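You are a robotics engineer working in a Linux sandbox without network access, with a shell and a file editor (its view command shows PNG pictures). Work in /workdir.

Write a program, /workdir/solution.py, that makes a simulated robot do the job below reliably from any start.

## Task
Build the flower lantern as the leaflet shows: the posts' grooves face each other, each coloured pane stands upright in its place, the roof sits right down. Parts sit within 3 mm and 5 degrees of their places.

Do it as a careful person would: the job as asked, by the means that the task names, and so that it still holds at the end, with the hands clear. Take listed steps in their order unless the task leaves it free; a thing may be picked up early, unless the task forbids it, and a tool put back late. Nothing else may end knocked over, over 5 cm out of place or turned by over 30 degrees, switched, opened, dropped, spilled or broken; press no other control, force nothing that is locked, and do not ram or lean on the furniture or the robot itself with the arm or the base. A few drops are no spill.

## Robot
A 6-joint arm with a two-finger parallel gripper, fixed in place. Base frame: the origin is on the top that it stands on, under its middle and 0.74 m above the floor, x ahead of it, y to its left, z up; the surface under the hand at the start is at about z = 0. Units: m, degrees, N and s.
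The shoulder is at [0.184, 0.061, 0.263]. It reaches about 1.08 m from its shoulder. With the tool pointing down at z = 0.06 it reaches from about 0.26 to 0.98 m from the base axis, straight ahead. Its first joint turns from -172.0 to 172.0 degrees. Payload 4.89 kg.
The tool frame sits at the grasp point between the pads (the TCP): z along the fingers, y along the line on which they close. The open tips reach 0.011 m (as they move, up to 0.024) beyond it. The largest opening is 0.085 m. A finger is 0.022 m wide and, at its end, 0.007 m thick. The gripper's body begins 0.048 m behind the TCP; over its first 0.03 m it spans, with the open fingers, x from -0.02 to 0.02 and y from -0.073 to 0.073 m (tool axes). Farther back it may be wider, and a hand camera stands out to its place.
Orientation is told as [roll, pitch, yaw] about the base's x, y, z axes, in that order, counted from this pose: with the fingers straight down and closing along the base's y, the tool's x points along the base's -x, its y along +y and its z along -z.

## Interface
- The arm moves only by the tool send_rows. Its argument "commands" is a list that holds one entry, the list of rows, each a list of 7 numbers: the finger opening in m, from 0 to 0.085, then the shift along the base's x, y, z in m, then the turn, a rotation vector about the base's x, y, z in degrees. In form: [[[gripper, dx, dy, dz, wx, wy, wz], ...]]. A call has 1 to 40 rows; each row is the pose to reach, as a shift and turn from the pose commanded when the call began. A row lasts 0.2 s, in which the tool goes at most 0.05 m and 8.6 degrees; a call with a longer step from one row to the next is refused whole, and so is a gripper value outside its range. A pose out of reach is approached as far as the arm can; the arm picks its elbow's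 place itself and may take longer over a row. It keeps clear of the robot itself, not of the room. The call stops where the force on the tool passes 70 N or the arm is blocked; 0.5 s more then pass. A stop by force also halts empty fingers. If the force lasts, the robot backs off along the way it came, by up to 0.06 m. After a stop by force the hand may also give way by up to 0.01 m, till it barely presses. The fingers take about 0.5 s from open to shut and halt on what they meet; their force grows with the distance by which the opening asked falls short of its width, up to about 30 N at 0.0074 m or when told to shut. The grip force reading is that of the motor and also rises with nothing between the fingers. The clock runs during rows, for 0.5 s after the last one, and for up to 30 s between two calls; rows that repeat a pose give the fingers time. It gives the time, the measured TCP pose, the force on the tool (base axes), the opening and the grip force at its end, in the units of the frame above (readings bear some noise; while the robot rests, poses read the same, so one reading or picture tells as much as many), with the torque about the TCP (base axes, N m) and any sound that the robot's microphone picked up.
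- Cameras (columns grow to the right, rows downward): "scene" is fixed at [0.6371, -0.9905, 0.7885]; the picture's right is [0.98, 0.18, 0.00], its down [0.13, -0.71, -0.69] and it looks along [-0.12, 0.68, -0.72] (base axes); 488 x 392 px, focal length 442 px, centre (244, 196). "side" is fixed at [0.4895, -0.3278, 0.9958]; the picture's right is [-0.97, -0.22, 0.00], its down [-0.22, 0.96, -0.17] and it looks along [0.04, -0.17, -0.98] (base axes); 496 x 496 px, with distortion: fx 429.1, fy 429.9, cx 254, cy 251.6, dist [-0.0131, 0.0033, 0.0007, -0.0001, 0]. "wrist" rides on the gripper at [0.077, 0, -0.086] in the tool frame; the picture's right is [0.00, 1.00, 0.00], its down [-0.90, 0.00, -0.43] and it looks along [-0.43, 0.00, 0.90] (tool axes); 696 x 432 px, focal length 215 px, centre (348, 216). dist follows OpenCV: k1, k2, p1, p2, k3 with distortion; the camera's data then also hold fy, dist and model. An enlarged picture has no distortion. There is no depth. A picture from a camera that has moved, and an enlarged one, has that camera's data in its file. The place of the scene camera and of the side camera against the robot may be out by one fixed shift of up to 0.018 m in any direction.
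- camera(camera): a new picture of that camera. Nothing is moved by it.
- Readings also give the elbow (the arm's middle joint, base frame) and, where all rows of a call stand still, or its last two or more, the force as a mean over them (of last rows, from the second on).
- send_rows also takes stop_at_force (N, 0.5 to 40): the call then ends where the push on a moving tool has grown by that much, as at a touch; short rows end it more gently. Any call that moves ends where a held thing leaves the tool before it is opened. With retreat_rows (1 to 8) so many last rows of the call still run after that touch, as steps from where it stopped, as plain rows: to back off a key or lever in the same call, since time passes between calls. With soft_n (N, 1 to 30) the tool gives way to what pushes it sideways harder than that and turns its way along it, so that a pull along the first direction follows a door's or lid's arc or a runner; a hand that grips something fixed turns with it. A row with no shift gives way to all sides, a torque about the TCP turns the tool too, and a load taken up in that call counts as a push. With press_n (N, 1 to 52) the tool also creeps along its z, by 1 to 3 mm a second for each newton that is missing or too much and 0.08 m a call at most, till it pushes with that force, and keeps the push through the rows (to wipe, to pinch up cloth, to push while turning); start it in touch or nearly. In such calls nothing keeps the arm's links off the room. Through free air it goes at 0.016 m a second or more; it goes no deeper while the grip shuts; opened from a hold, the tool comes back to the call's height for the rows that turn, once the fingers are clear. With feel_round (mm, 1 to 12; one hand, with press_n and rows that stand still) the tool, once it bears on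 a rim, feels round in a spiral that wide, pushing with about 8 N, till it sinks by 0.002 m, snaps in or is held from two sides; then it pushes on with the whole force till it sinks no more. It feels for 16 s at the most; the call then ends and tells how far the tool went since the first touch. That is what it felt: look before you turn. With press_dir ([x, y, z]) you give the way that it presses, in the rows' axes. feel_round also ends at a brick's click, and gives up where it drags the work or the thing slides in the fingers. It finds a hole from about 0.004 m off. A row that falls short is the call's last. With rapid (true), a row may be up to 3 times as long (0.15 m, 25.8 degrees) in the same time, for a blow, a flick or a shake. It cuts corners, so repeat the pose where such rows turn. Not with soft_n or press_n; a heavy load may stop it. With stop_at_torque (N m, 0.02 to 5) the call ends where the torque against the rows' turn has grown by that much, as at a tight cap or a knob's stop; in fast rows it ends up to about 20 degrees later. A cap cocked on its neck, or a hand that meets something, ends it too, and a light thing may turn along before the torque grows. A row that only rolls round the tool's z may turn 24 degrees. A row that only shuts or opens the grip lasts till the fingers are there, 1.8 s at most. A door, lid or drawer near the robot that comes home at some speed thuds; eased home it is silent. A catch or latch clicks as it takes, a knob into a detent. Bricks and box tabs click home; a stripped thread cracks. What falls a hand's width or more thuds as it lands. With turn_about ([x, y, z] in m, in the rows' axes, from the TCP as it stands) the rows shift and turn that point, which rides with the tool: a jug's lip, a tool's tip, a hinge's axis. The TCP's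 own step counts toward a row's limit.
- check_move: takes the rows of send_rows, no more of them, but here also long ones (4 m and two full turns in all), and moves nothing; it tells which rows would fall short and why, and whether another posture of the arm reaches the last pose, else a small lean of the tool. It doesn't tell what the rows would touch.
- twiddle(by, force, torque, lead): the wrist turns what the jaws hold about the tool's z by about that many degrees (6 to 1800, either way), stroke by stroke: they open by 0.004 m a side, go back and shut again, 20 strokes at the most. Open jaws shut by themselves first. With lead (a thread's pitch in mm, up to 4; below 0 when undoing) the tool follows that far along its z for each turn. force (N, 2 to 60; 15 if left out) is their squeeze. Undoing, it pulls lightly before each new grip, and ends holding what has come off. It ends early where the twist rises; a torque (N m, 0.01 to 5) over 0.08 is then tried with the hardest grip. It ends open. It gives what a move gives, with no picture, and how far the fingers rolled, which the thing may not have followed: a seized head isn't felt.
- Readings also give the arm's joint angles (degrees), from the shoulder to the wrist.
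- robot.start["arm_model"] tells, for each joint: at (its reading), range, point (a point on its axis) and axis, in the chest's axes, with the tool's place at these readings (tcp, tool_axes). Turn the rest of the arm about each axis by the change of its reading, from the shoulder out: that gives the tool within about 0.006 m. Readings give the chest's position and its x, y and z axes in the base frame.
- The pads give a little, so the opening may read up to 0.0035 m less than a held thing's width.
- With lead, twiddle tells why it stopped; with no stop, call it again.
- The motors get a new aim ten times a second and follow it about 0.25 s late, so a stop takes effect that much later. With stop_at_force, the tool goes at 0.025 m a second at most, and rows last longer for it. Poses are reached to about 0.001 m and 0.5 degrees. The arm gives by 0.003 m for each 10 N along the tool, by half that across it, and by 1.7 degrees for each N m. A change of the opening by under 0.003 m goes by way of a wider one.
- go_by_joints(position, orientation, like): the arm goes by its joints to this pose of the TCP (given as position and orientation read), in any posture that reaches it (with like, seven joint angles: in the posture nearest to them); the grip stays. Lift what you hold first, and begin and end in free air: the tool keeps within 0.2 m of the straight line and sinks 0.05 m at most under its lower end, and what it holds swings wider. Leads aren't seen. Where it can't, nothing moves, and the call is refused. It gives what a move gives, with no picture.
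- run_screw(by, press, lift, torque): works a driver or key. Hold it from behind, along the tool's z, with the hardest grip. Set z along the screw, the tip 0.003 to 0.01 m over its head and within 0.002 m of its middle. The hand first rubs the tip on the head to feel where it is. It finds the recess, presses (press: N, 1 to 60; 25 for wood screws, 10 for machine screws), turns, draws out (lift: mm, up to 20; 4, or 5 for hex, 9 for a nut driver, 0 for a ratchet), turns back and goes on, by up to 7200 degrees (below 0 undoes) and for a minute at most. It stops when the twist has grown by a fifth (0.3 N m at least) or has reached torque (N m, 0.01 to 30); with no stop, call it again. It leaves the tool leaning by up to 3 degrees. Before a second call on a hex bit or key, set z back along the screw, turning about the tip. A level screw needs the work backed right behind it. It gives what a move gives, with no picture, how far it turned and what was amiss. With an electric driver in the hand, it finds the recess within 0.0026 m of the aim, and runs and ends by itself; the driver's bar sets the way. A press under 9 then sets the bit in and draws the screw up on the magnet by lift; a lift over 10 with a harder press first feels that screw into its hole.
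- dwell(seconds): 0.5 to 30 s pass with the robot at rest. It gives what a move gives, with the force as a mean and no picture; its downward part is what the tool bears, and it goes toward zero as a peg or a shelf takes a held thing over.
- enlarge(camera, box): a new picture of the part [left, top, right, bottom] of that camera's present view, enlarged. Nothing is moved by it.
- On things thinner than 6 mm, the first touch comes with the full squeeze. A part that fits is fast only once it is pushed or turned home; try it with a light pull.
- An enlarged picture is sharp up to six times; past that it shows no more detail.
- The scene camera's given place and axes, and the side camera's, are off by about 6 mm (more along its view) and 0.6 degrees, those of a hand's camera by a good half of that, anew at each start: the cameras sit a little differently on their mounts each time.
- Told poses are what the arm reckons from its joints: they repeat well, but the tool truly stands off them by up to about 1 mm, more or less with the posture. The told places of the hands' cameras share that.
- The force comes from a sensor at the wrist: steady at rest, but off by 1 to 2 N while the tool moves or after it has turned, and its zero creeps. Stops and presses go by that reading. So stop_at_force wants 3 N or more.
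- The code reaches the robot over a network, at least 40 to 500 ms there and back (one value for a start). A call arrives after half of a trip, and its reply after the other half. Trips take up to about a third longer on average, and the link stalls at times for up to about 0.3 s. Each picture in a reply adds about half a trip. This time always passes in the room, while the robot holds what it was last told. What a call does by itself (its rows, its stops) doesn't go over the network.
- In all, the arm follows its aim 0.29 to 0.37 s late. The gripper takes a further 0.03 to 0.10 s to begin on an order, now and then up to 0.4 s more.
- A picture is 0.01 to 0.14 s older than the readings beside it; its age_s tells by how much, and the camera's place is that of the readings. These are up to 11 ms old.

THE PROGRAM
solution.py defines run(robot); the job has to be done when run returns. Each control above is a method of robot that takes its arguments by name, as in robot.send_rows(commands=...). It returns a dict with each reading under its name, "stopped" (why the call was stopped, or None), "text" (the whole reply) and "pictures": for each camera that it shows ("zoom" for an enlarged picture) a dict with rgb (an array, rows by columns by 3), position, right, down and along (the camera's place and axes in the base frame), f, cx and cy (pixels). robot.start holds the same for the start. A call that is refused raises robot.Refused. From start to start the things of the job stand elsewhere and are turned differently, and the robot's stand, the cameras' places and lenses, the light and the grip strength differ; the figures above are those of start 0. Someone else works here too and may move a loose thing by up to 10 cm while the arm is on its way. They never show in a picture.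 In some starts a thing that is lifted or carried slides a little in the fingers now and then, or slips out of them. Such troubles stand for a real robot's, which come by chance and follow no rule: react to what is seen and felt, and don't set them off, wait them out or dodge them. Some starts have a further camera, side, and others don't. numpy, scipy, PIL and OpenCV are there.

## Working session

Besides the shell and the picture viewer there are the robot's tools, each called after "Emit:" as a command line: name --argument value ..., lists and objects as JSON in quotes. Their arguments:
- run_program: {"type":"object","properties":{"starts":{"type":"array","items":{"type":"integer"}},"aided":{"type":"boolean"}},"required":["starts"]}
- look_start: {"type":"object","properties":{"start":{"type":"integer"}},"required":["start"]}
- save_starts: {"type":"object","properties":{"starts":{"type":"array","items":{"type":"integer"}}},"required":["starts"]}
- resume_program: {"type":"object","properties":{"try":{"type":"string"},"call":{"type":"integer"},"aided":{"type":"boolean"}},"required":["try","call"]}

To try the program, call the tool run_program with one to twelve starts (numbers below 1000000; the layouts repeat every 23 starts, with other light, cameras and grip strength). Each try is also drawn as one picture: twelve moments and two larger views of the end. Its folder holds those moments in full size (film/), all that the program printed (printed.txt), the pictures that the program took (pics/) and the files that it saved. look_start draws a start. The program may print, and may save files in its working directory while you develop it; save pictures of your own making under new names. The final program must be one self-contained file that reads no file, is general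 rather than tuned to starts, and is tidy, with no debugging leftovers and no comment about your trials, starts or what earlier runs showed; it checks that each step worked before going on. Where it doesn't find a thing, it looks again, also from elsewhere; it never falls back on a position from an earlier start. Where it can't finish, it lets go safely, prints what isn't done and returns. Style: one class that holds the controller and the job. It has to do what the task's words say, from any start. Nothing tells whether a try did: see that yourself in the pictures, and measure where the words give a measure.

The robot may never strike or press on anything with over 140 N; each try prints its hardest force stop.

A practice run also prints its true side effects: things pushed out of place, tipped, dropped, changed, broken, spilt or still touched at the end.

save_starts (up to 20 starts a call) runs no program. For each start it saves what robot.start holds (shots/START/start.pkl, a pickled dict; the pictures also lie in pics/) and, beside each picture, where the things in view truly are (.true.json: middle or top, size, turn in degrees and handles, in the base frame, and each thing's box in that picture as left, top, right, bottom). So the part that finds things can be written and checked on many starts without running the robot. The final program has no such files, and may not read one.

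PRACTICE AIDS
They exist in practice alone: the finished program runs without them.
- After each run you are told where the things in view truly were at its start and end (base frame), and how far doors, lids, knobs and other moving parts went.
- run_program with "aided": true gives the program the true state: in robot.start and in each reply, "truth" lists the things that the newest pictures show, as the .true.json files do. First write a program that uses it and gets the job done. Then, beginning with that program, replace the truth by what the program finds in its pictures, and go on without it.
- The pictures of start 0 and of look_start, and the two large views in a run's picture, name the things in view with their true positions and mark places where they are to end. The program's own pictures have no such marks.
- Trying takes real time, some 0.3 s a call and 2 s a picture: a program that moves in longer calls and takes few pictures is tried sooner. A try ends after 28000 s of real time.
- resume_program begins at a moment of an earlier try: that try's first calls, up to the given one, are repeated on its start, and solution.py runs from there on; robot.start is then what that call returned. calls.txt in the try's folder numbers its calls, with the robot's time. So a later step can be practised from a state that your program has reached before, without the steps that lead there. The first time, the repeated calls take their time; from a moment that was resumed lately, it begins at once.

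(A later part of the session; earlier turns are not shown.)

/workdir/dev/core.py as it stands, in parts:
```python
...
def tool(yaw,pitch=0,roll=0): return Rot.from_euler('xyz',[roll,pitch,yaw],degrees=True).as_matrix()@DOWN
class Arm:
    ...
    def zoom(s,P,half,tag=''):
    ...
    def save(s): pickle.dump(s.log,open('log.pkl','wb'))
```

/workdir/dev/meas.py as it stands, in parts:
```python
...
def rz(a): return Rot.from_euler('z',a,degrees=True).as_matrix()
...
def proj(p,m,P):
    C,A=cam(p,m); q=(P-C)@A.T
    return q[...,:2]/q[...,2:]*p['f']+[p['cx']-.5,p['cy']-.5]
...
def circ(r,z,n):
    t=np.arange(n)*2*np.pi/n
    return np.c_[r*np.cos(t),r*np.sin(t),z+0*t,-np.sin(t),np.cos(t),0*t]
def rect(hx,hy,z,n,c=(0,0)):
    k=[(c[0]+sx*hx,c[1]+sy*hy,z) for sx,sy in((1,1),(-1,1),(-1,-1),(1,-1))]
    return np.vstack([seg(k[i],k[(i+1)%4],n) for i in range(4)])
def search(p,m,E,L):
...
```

View /tmp/a.png

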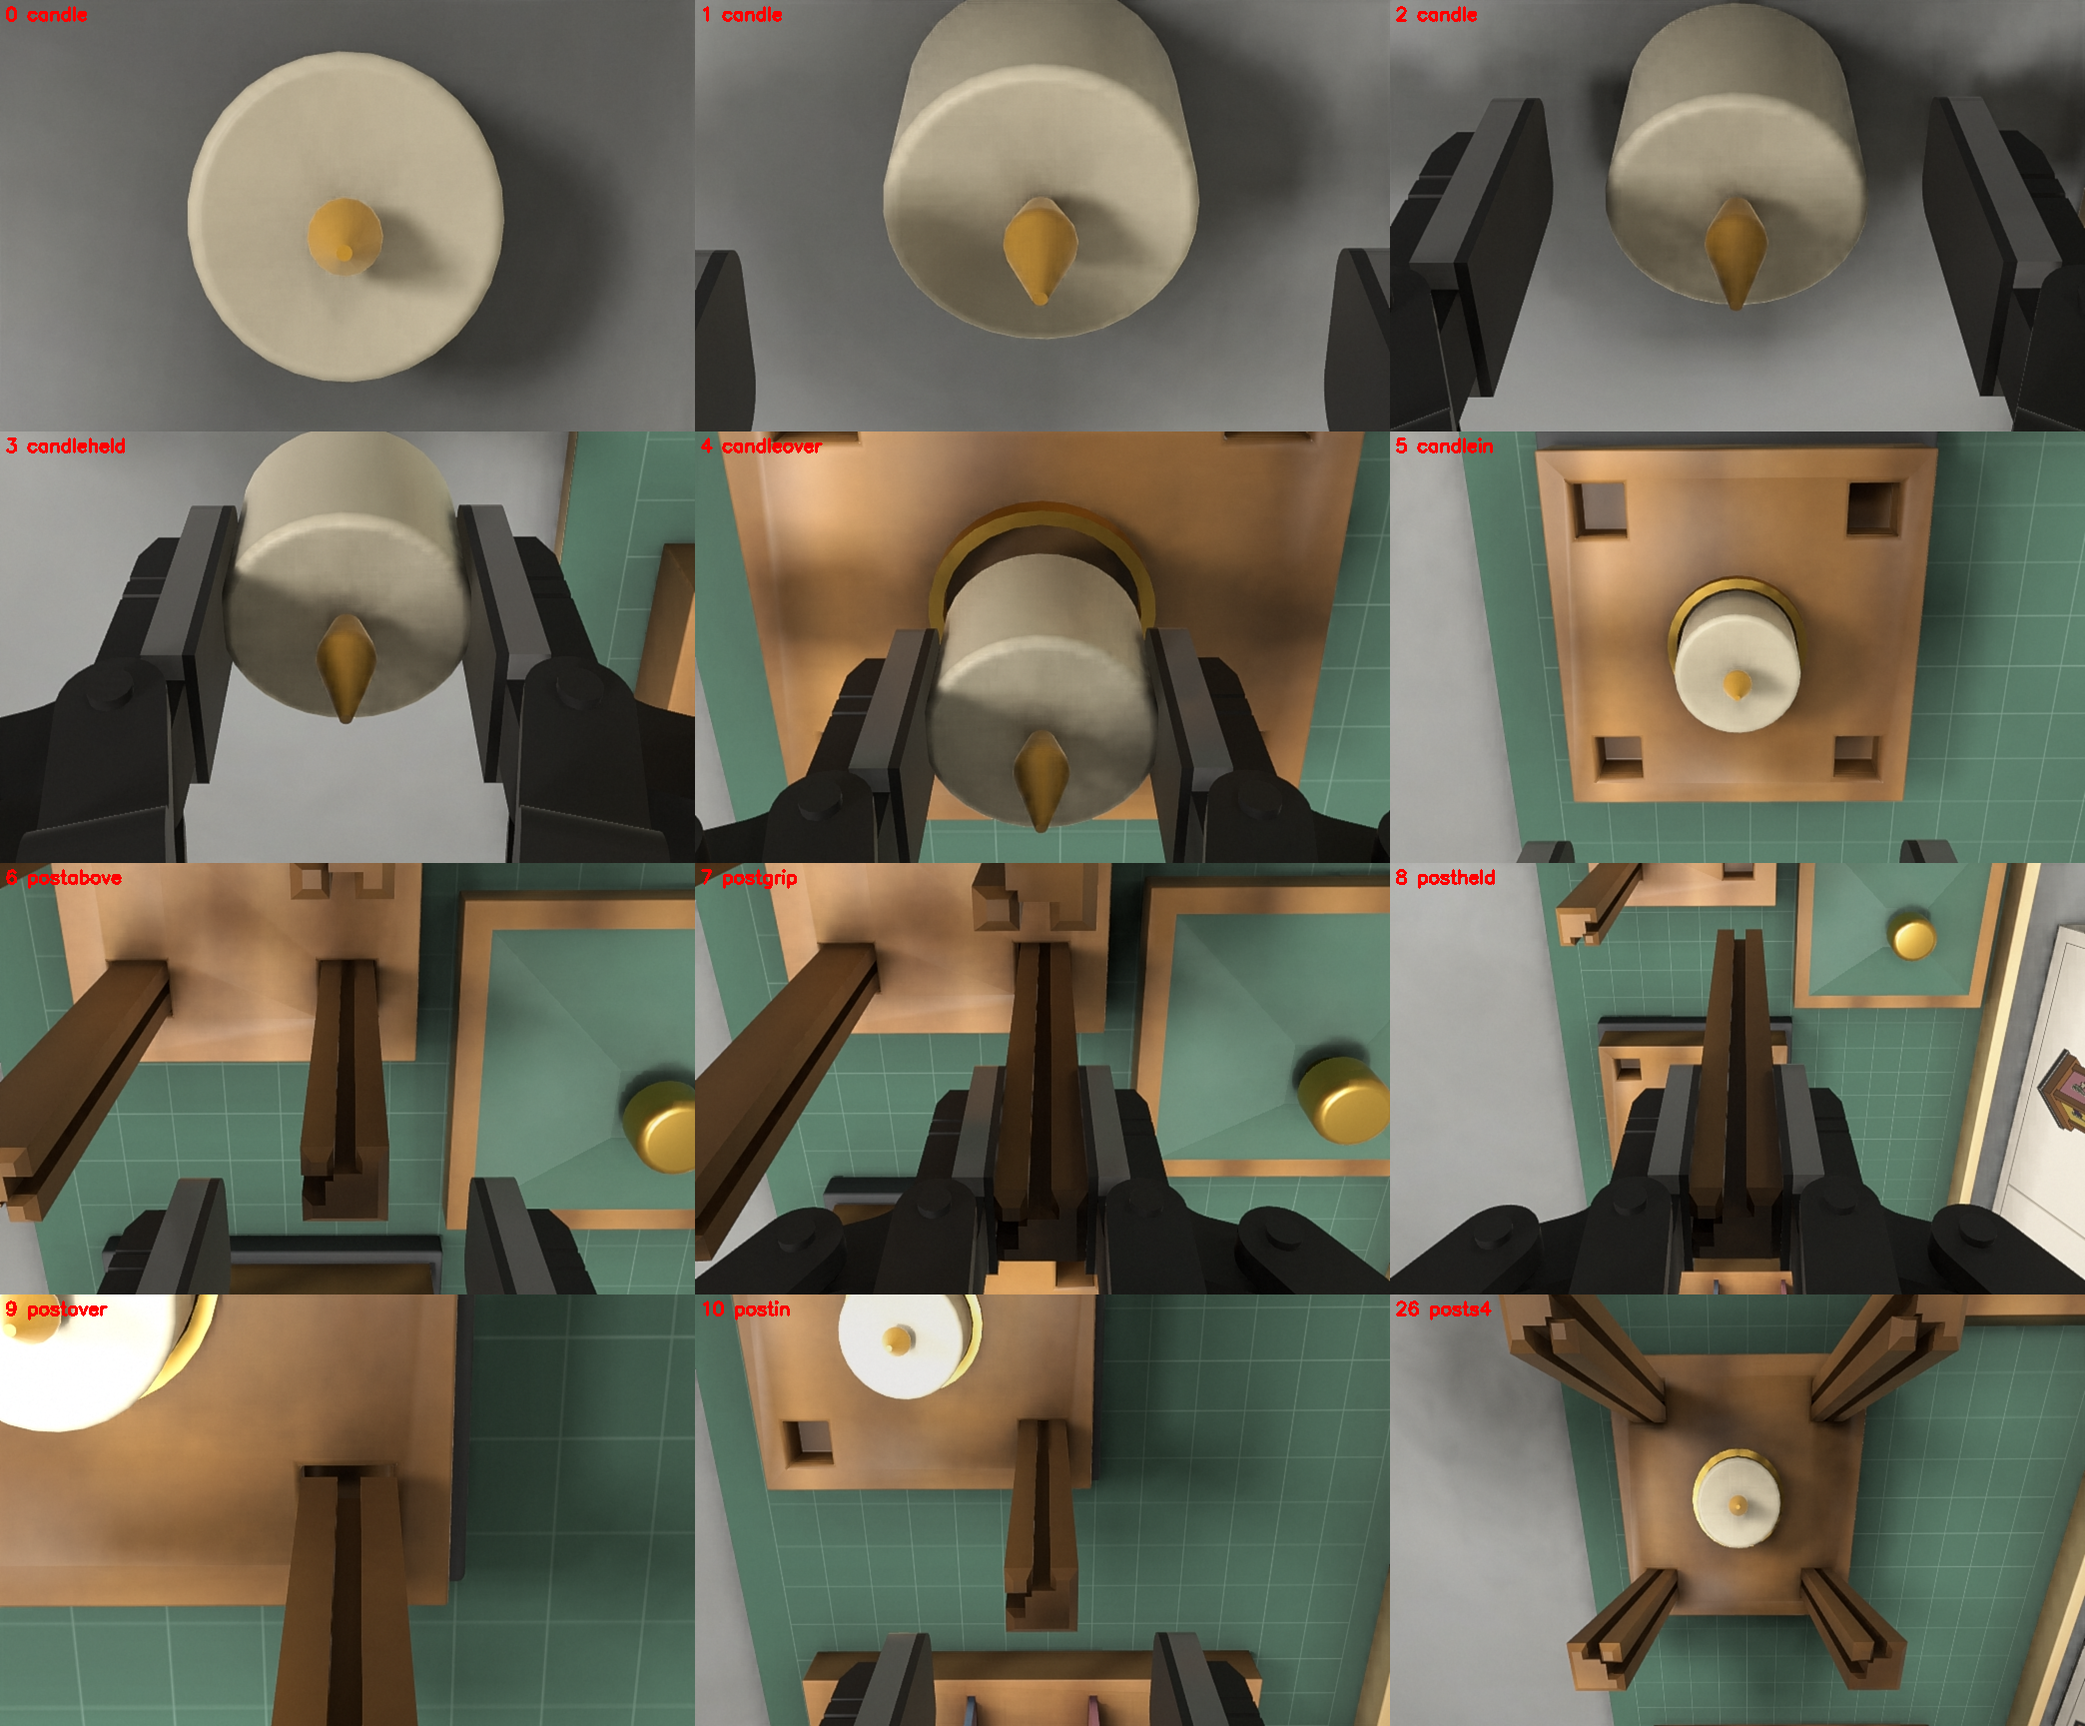

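View /tmp/b.png

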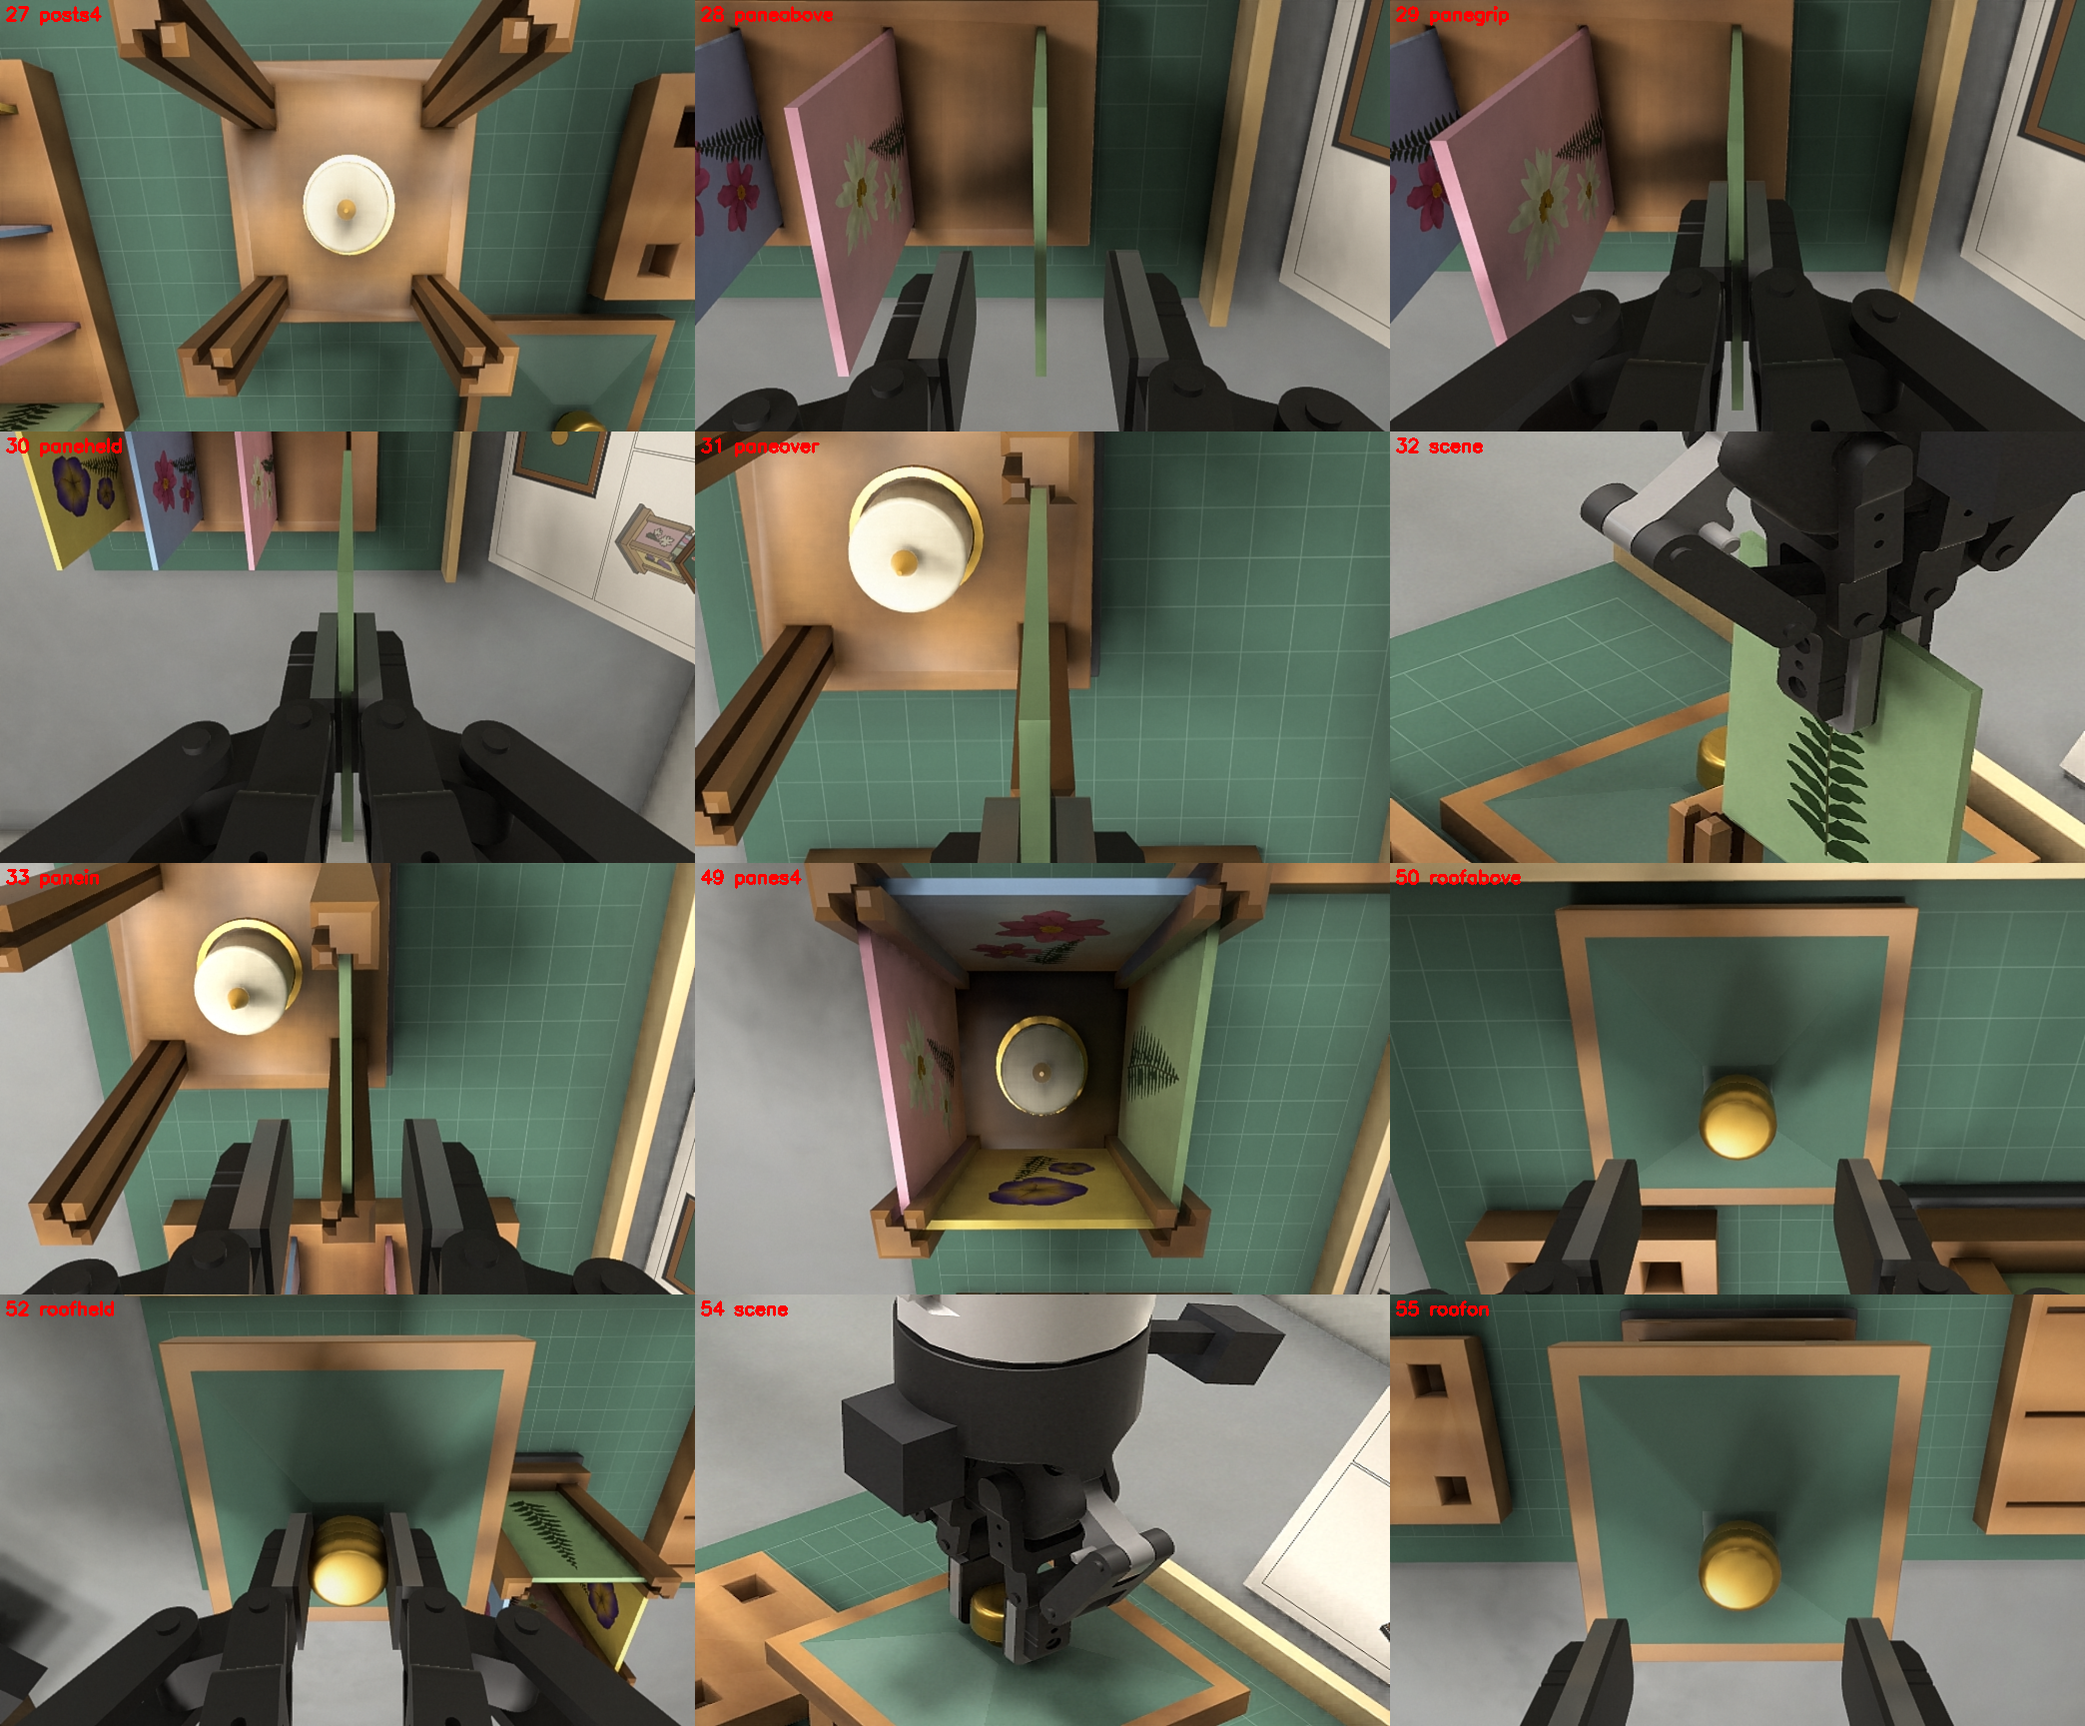

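```bash
cd /workdir
(cat dev/core.py; sed -n '1,/^def ortho/p' dev/meas.py | head -n -1; cat <<'E') > solution.py
def run(robot):
    a=Arm(robot)
    try: job(robot,a)
    finally: a.save()
def job(robot,a):
    Z=np.array([0,0,1.])
    T=robot.start['truth']
    print('cams',{k:(p['rgb'].shape,p['f'],p.get('dist')) for k,p in robot.start['pictures'].items()})
    g=[t for t in T if t['name']=='yellow flower pane'][0]
    O=np.r_[g['centre'][:2],0]-rz(-45)@[.205,-.045,0]; B=lambda x,y,z:O+rz(-45)@[x,y,z]
    trace=[]; a.log.append(('trace',trace))
    go0=a.go
    def go(*k,**kw):
        r=go0(*k,say=False,**kw)
        trace.append({q:v for q,v in r.items() if q!='pictures'})
        extra=[l for l in r['text'].split('\n') if l.split(':')[0] not in('time','position','orientation','ft_force','ft_torque','gripper_width','grasp_force','joint angles','elbow','chest position','chest axes',"joints allow a turn about the tool's z of")]
        if extra and not r['stopped']: print('EXTRA',r['time'],extra)
        return r
    a.go=go
    def snap(*k):
        r=a.zoom(*k); a.log[-1]+=(r['truth'],); return r['truth']
    def cam(*k):
        r=a.cam(*k); a.log[-1]+=(r['truth'],); return r['truth']
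    a.go(a.cp+Z*(.42-a.cp[2])); a.go(B(0,-.07,.44),tool(45),hold=2); T=cam('overview')
    V=[]
    for yaw,z,o in((45,.2,.03),(45,.125,.065),(-45,.125,.065),(-135,.18,.065)):
        R=tool(yaw)
        if yaw!=45: a.go(a.cp+Z*.08); a.go(B(0,0,.205)-R@[o,0,0],R)
        a.go(B(0,0,z)-R@[o,0,0],R,hold=2); snap(B(0,0,.043),.085,'base'); V.append(a.log[-1][4])
    def model(x):
        E=np.vstack([rect(.0609,.0609,.0416,30),circ(.0198,.048,60),circ(.0229,.048,60)])
        R=rz(x[8]); return np.c_[E[:,:3]@R.T+[x[6],x[7],0],E[:,3:]@R.T]
    x=np.r_[np.zeros(6),O[:2],-45]
    for L in(18,14,10,6,4,3,2,2):
        S=[search(p,x[:6],model(x),max(2,L*p['f']/440)) for p in V]
        if L>5:
            for s in S: s[2][120:]=False
        def res(x):
            E=model(x)
            return np.concatenate([((proj(p,x[:6],E[:,:3])-q)*n).sum(1)[ok] for p,(q,n,ok) in zip(V,S)]+[x[:3]/.004,x[3:6]/.006])
        r=least_squares(res,x,loss='cauchy',f_scale=max(.3,L/4),x_scale='jac'); x=r.x
    print('CAL',x[:3]*1e3,np.degrees(x[3:6]),(x[6:8]-O[:2])*1e3,x[8],np.median(abs(r.fun)))
    a.log.append(('cal',x))
    if np.linalg.norm(x[6:8]-O[:2])<.003: O[:2]=x[6:8]
    a.go(B(0,0,.25),tool(-45),hold=2); T=cam('fingers')+T
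    c=[t for t in T if 'candle' in t['name']][0]; z0=c['foot_top_z'][0]; c=np.r_[c['centre'][:2],z0]; l=rz(45)@(c-O)
    R=tool(45 if l[1]<-.06 and abs(l[0])>.16 or l[1]<-.1 or (l[1]>.16 and l[0]<.1) else -45)
    if np.linalg.norm(c[:2]-[.06,0])<.9:
        a.go(c+Z*.2,R,g=.055,hold=2); T=snap(c+Z*.03,.06,'candle')
        k=[t for t in T if 'candle' in t['name']]
        if k: c=np.r_[k[0]['centre'][:2],k[0]['foot_top_z'][0]]; a.go(c+Z*.2)
        a.go(c+Z*.1,R,hold=2); snap(c+Z*.03,.04,'candle')
        r=a.go(c+Z*.033,R,v=.005,stop_at_force=8)
        if not r['stopped']:
            a.go(g=.0); a.go(c+Z*.2,hold=2); snap(a.p,.04,'candleheld')
            a.go(B(0,0,.2));a.go(B(0,0,.10),hold=2); snap(a.p,.04,'candleover')
            a.go(B(0,0,.07),v=.004,stop_at_force=5)
        a.go(g=.055); a.go(a.cp+Z*.15,hold=2); snap(B(0,0,.05),.07,'candlein')
    R=tool(-45)
    a.go(B(-.205,0,.21)-R@[.06,0,0],R,g=.04,hold=2); snap(B(-.205,0,.147),.06,'posts')
    for (px,py),(sx,sy) in(((-.175,.03),(1,1)),((-.235,-.035),(1,-1)),((-.235,.03),(-1,1)),((-.175,-.035),(-1,-1))):
        a.go(B(px,py,.21),R,g=.04)
        a.go(B(px,py,.132),v=.02,hold=1); a.go(g=0)
        a.go(B(px,py,.29),v=.025)
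        a.go(B(sx*.043,sy*.043,.29))
        a.go(B(sx*.043,sy*.043,.19),R,hold=2); snap(a.p-Z*.028,.05,'postheld')
        a.go(B(sx*.043,sy*.043,.14),v=.005,stop_at_force=8)
        a.go(g=.04); a.go(B(sx*.043,sy*.043,.21),hold=2); snap(B(sx*.043,sy*.043,.11),.06,'postin')
    a.go(B(0,0,.21)-R@[.06,0,0],R,hold=2); snap(B(0,0,.15),.075,'posts4')
    a.go(B(.205,.04,.21),R,hold=2); snap(B(.205,.04,.1),.075,'panes')
    for py,(sx,sy),yaw in((.12,(0,1),-45),(.01,(-1,0),45),(-.045,(1,0),45),(.065,(0,-1),-45)):
        a.go(B(.205,py,.21),R,g=.03)
        a.go(B(.205,py,.11),v=.02,hold=1); a.go(g=0)
        a.go(B(.205,py,.29),v=.025)
        R2=tool(yaw)
        a.go(B(sx*.043,sy*.043,.29),R2,hold=2); snap(a.p-Z*.028,.07,'paneheld')
        a.go(B(sx*.043,sy*.043,.135),v=.005,stop_at_force=8)
        a.go(g=.025); a.go(B(sx*.043,sy*.043,max(.21,a.p[2]+.05)),hold=2); snap(B(sx*.043,sy*.043,.15),.06,'panein')
    a.go(B(0,0,.3),tool(45),hold=2); T=cam('over2')+robot.start['truth']
    t=[t for t in T if 'roof' in t['name']][0]; c=np.r_[t['centre'][:2],0]; yaw=(t['yaw']+90)%90-90
    a.go(c+Z*.25,tool(yaw),g=.05)
    a.go(c+Z*.15,hold=2); snap(c+Z*.03,.085,'roofabove')
    a.go(c+Z*.069,v=.02,hold=1); a.go(g=0)
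    a.go(c+Z*.25,v=.025)
    a.go(B(0,0,.25),R,hold=2); snap(a.p-Z*.04,.08,'roofheld')
    a.go(B(0,0,.2),v=.005,stop_at_force=10)
    a.go(g=.05); a.go(B(0,0,.28),hold=2); snap(B(0,0,.16),.08,'roofon')
E
```

```text
(no output)
```

Emit:
run_program --starts '[101,102,103,104,105,106,108,109,110,111,112,113]' --aided true

```text
start 101: the program ran to its end; ended at 213 s after 137 calls; force stops 0; side effects: none; picture: runs/007_start101/film.png
truly, at the start (base frame, m): lantern post middle [0.3, -0.358, 0.08], turned 45.0 degrees; lantern post middle [0.342, -0.4, 0.08], turned -45.0 degrees; lantern post middle [0.346, -0.312, 0.08], turned -135.0 degrees; lantern post middle [0.388, -0.354, 0.08], turned 135.0 degrees; pink flower pane middle [0.682, -0.598, 0.067], turned -45.0 degrees; yellow flower pane middle [0.604, -0.676, 0.067], turned -45.0 degrees; green flower pane middle [0.721, -0.559, 0.067], turned -45.0 degrees; blue flower pane middle [0.643, -0.637, 0.067], turned -45.0 degrees; battery candle middle [0.63, -0.486, 0.033], turned 41.0 degrees; lantern roof middle [0.43, -0.263, 0.038], turned -33.0 degrees; lantern base middle [0.491, -0.499, 0.029], turned -45.0 degrees; lantern work board middle [0.53, -0.46, 0.017], turned -45.0 degrees; lantern leaflet middle [0.729, -0.259, 0.133], turned -44.0 degrees
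truly, at the end (base frame, m): lantern post middle [0.491, -0.56, 0.095], turned 45.0 degrees; lantern post middle [0.43, -0.499, 0.095], turned -45.0 degrees; lantern post middle [0.491, -0.438, 0.095], turned -135.0 degrees; lantern post middle [0.552, -0.499, 0.095], turned 135.0 degrees; pink flower pane middle [0.461, -0.529, 0.098], turned -45.0 degrees; yellow flower pane middle [0.522, -0.529, 0.098], turned 45.0 degrees; green flower pane middle [0.522, -0.468, 0.098], turned -45.0 degrees; blue flower pane middle [0.461, -0.468, 0.098], turned 45.0 degrees; battery candle middle [0.491, -0.498, 0.067], turned 41.0 degrees; lantern roof middle [0.491, -0.499, 0.182], turned -45.0 degrees; lantern base middle [0.491, -0.499, 0.029], turned -45.0 degrees; lantern work board middle [0.53, -0.46, 0.017], turned -45.0 degrees; lantern leaflet middle [0.729, -0.259, 0.133], turned -44.0 degrees
 -104.7]
elbow: [0.1969, -0.2221, 0.5979]
joints allow a turn about the tool's z of: [280.0, -70.0]
chest position: [0.0001, -0.0001, 0.2631]
chest axes: [[1.0, 0.0, 0.0], [0.0, 1.0, 0.0], [0.0, 0.0, 1.0]]
stopped in row 31: the force on the tool changed by as much as was asked; the commanded pose now lies on the row's line, as far along as the tool got
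EXTRA 169.3 ['mean force: [-0.18, 0.41, 0.16]']
EXTRA 170.8 ['mean force: [-0.42, 0.7, -0.39]']
zoom panein 2.75 times; it has an f, cx and cy of its own 1.6
EXTRA 176.9 ['mean force: [0.35, 3.34, 1.41]']
EXTRA 181.4 ['mean force: [0.51, 3.86, 0.47]']
zoom paneheld 1.95 times; it has an f, cx and cy of its own 1.5
time: 188.4
position: [0.4609, -0.5283, 0.1406]
orientation: [0.0, 0.2, -45.2]
ft_force: [-0.5, -0.6, 1.3]
ft_torque: [0.04, -0.1, -0.01]
gripper_width: 0.0029
grasp_force: 21.8
joint angles: [-64.4, 33.7, 0.0, 92.9, 126.4, 90.1, -19.3]
elbow: [0.168, -0.2099, 0.6172]
joints allow a turn about the tool's z of: [190.0, -150.0]
chest position: [0.0001, -0.0001, 0.2631]
chest axes: [[1.0, 0.0, 0.0], [0.0, 1.0, 0.0], [0.0, 0.0, 1.0]]
stopped in row 31: the force on the tool changed by as much as was asked; the commanded pose now lies on the row's line, as far along as the tool got
EXTRA 189.5 ['mean force: [-0.25, -0.62, 0.56]']
EXTRA 191.0 ['mean force: [-0.34, -0.22, -0.24]']
zoom panein 2.75 times; it has an f, cx and cy of its own 1.6
EXTRA 194.5 ['mean force: [-0.84, -3.56, -1.89]']
cam over2 1.7
EXTRA 198.9 ['mean force: [-0.28, -0.98, -0.3]']
zoom roofabove 2.59 times; it has an f, cx and cy of its own 1.0
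EXTRA 202.6 ['mean force: [0.39, -0.47, 0.45]']
EXTRA 207.3 ['mean force: [0.02, -0.71, -2.57]']
zoom roofheld 1.85 times; it has an f, cx and cy of its own 1.4
time: 210.2
position: [0.4914, -0.4985, 0.213]
orientation: [0.1, -0.1, -44.7]
ft_force: [-0.1, 0.1, -2.5]
ft_torque: [-0.03, -0.03, -0.01]
gripper_width: 0.0249
grasp_force: 27.0
joint angles: [-60.9, 27.9, 0.0, 90.0, 118.0, 89.9, -16.2]
elbow: [0.163, -0.17, 0.6389]
joints allow a turn about the tool's z of: [190.0, -160.0]
chest position: [0.0001, -0.0001, 0.2631]
chest axes: [[1.0, 0.0, 0.0], [0.0, 1.0, 0.0], [0.0, 0.0, 1.0]]
stopped in row 10: the force on the tool changed by as much as was asked; the commanded pose now lies on the row's line, as far along as the tool got
EXTRA 211.2 ['mean force: [-0.18, -0.14, -0.39]']
EXTRA 212.7 ['mean force: [-0.43, 0.33, 0.08]']
zoom roofon 2.76 times; it has an f, cx and cy of its own 1.7

start 102: the program ran to its end; ended at 214 s after 137 calls; force stops 0; side effects: none; picture: runs/007_start102/film.png
truly, at the start (base frame, m): lantern post middle [0.3, -0.429, 0.08], turned 45.0 degrees; lantern post middle [0.342, -0.471, 0.08], turned -45.0 degrees; lantern post middle [0.346, -0.383, 0.08], turned -135.0 degrees; lantern post middle [0.388, -0.425, 0.08], turned 135.0 degrees; pink flower pane middle [0.682, -0.669, 0.067], turned -45.0 degrees; yellow flower pane middle [0.604, -0.747, 0.067], turned -45.0 degrees; green flower pane middle [0.721, -0.63, 0.067], turned -45.0 degrees; blue flower pane middle [0.643, -0.708, 0.067], turned -45.0 degrees; battery candle middle [0.613, -0.459, 0.033], turned -11.0 degrees; lantern roof middle [0.482, -0.381, 0.038], turned -45.0 degrees; lantern base middle [0.491, -0.57, 0.029],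 turned -45.0 degrees; lantern work board middle [0.53, -0.531, 0.017], turned -45.0 degrees
truly, at the end (base frame, m): lantern post middle [0.477, -0.617, 0.095], turned 51.0 degrees; lantern post middle [0.41, -0.564, 0.095], turned -39.0 degrees; lantern post middle [0.464, -0.496, 0.095], turned -129.0 degrees; lantern post middle [0.532, -0.551, 0.095], turned 141.0 degrees; pink flower pane middle [0.663, -0.637, 0.035], turned -121.0 degrees; yellow flower pane middle [0.572, -0.627, 0.011], turned 49.0 degrees; green flower pane middle [0.564, -0.458, 0.011], turned -48.0 degrees; blue flower pane middle [0.459, -0.55, 0.082], turned 12.0 degrees; battery candle middle [0.472, -0.558, 0.067], turned -2.0 degrees; lantern roof middle [0.491, -0.569, 0.191], turned -45.0 degrees; lantern base middle [0.471, -0.557, 0.029], turned -39.0 degrees; lantern work board middle [0.53, -0.531, 0.017], turned -45.0 degrees; lantern leaflet middle [0.705, -0.319, 0.133], turned -43.0 degrees
: [[1.0, 0.0, 0.0], [0.0, 1.0, 0.0], [0.0, 0.0, 1.0]]
stopped in row 19: the force on the tool changed by as much as was asked; the commanded pose now lies on the row's line, as far along as the tool got
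EXTRA 174.6 ['mean force: [0.93, -1.04, 1.34]']
EXTRA 176.1 ['mean force: [-0.36, 0.73, 0.26]', 'heard: thud']
zoom panein 2.75 times; it has an f, cx and cy of its own 2.9
EXTRA 182.6 ['mean force: [1.84, 1.5, -3.15]']
EXTRA 184.5 ['out of reach, approached as far as the arm can: row 6 (row 6: joint 3 at its end (1 is at the shoulder); short by 0.023 m and 0.0 degrees)']
EXTRA 187.1 ['mean force: [2.48, 2.75, -3.6]']
zoom paneheld 1.94 times; it has an f, cx and cy of its own 1.8
time: 188.7
position: [0.4595, -0.5977, 0.2156]
orientation: [0.1, -1.9, -41.0]
ft_force: [1.6, 1.5, 1.0]
ft_torque: [0.06, -0.25, 0.1]
gripper_width: 0.003
grasp_force: 37.2
joint angles: [-67.3, 34.4, 0.0, 79.4, 115.5, 89.1, -26.3]
elbow: [0.1593, -0.219, 0.6139]
joints allow a turn about the tool's z of: [200.0, -150.0]
chest position: [0.0001, 0.0002, 0.263]
chest axes: [[1.0, 0.0, 0.0], [0.0, 1.0, 0.0], [0.0, 0.0, 1.0]]
stopped in row 4: the force on the tool changed by as much as was asked; the commanded pose now lies on the row's line, as far along as the tool got
EXTRA 189.9 ['mean force: [0.33, 0.28, 0.11]']
EXTRA 191.4 ['mean force: [-0.1, 0.18, 0.11]']
zoom panein 3.57 times; it has an f, cx and cy of its own 1.9
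EXTRA 195.2 ['mean force: [-1.58, -0.62, 3.14]']
cam over2 2.3
EXTRA 200.2 ['mean force: [0.19, -0.25, -0.45]']
zoom roofabove 2.57 times; it has an f, cx and cy of its own 1.9
EXTRA 204.2 ['mean force: [-0.29, 0.13, 0.4]']
EXTRA 208.6 ['mean force: [-0.27, -0.6, -2.75]']
zoom roofheld 1.83 times; it has an f, cx and cy of its own 1.3
time: 211.1
position: [0.4909, -0.5692, 0.2225]
orientation: [-0.4, -1.9, -41.2]
ft_force: [0.4, 0.0, -1.1]
ft_torque: [-0.05, 0.04, 0.02]
gripper_width: 0.0247
grasp_force: 41.3
joint angles: [-63.8, 33.4, 0.0, 80.2, 115.5, 89.6, -22.7]
elbow: [0.169, -0.2071, 0.6181]
joints allow a turn about the tool's z of: [190.0, -150.0]
chest position: [0.0001, 0.0002, 0.263]
chest axes: [[1.0, 0.0, 0.0], [0.0, 1.0, 0.0], [0.0, 0.0, 1.0]]
stopped in row 9: the force on the tool changed by as much as was asked; the commanded pose now lies on the row's line, as far along as the tool got
EXTRA 212.3 ['mean force: [0.27, 0.05, -0.09]']
EXTRA 213.8 ['mean force: [0.04, 0.33, 0.58]']
zoom roofon 2.72 times; it has an f, cx and cy of its own 1.1

start 103: the program crashed; ended at 142 s after 90 calls; force stops 0; side effects: none; picture: runs/007_start103/film.png
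truly, at the start (base frame, m): lantern post middle [0.3, -0.429, 0.08], turned 45.0 degrees; lantern post middle [0.342, -0.471, 0.08], turned -45.0 degrees; lantern post middle [0.346, -0.383, 0.08], turned -135.0 degrees; lantern post middle [0.388, -0.425, 0.08], turned 135.0 degrees; pink flower pane middle [0.682, -0.669, 0.067], turned -45.0 degrees; yellow flower pane middle [0.604, -0.747, 0.067], turned -45.0 degrees; green flower pane middle [0.721, -0.63, 0.067], turned -45.0 degrees; blue flower pane middle [0.643, -0.708, 0.067], turned -45.0 degrees; battery candle middle [0.601, -0.622, 0.033], turned 147.0 degrees; lantern roof middle [0.445, -0.345, 0.038], turned 37.0 degrees; lantern leaflet middle [0.702, -0.305, 0.133], turned -46.0 degrees
truly, at the end (base frame, m): lantern post middle [0.491, -0.631, 0.095], turned 45.0 degrees; lantern post middle [0.43, -0.57, 0.095], turned -45.0 degrees; lantern post middle [0.491, -0.509, 0.095], turned -135.0 degrees; lantern post middle [0.551, -0.57, 0.095], turned 135.0 degrees; pink flower pane middle [0.681, -0.669, 0.067], turned -45.0 degrees; yellow flower pane middle [0.604, -0.747, 0.067], turned -45.0 degrees; green flower pane middle [0.708, -0.618, 0.066], turned -45.0 degrees; blue flower pane middle [0.643, -0.708, 0.067], turned -45.0 degrees; battery candle middle [0.491, -0.571, 0.067], turned 147.0 degrees; lantern roof middle [0.445, -0.345, 0.038], turned 37.0 degrees; lantern work board middle [0.529, -0.531, 0.017], turned -45.0 degrees; lantern base middle [0.491, -0.57, 0.029], turned -45.0 degrees; lantern leaflet middle [0.702, -0.305, 0.133], turned -46.0 degrees
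239, 0.6111]
joints allow a turn about the tool's z of: [190.0, -150.0]
chest position: [-0.0001, 0.0, 0.2628]
chest axes: [[1.0, 0.0, 0.0], [0.0, 1.0, 0.0], [0.0, 0.0, 1.0]]
stopped in row 10: the force on the tool changed by as much as was asked; the commanded pose now lies on the row's line, as far along as the tool got
EXTRA 126.8 ['mean force: [-0.04, 0.07, 0.12]']
EXTRA 128.7 ['mean force: [-0.31, 0.5, 0.16]']
zoom postin 3.35 times; it has an f, cx and cy of its own 2.8
EXTRA 130.9 ['mean force: [0.46, -0.4, 0.26]']
zoom posts4 1.85 times; it has an f, cx and cy of its own 2.0
EXTRA 133.3 ['out of reach, approached as far as the arm can: row 4 (row 4: joint 3 at its end (1 is at the shoulder); short by 0.009 m and 0.0 degrees)']
zoom panes 2.85 times; it has an f, cx and cy of its own 1.8
EXTRA 138.5 ['mean force: [1.26, 1.34, 0.34]']
EXTRA 140.7 ['out of reach, approached as far as the arm can: row 6 (row 6: joint 3 at its end (1 is at the shoulder); short by 0.012 m and 0.0 degrees)']
time: 141.6
position: [0.7104, -0.6243, 0.2326]
orientation: [0.0, -0.6, -45.2]
ft_force: [-0.3, 0.3, 0.8]
ft_torque: [-0.04, -0.04, -0.01]
gripper_width: 0.0
grasp_force: 32.1
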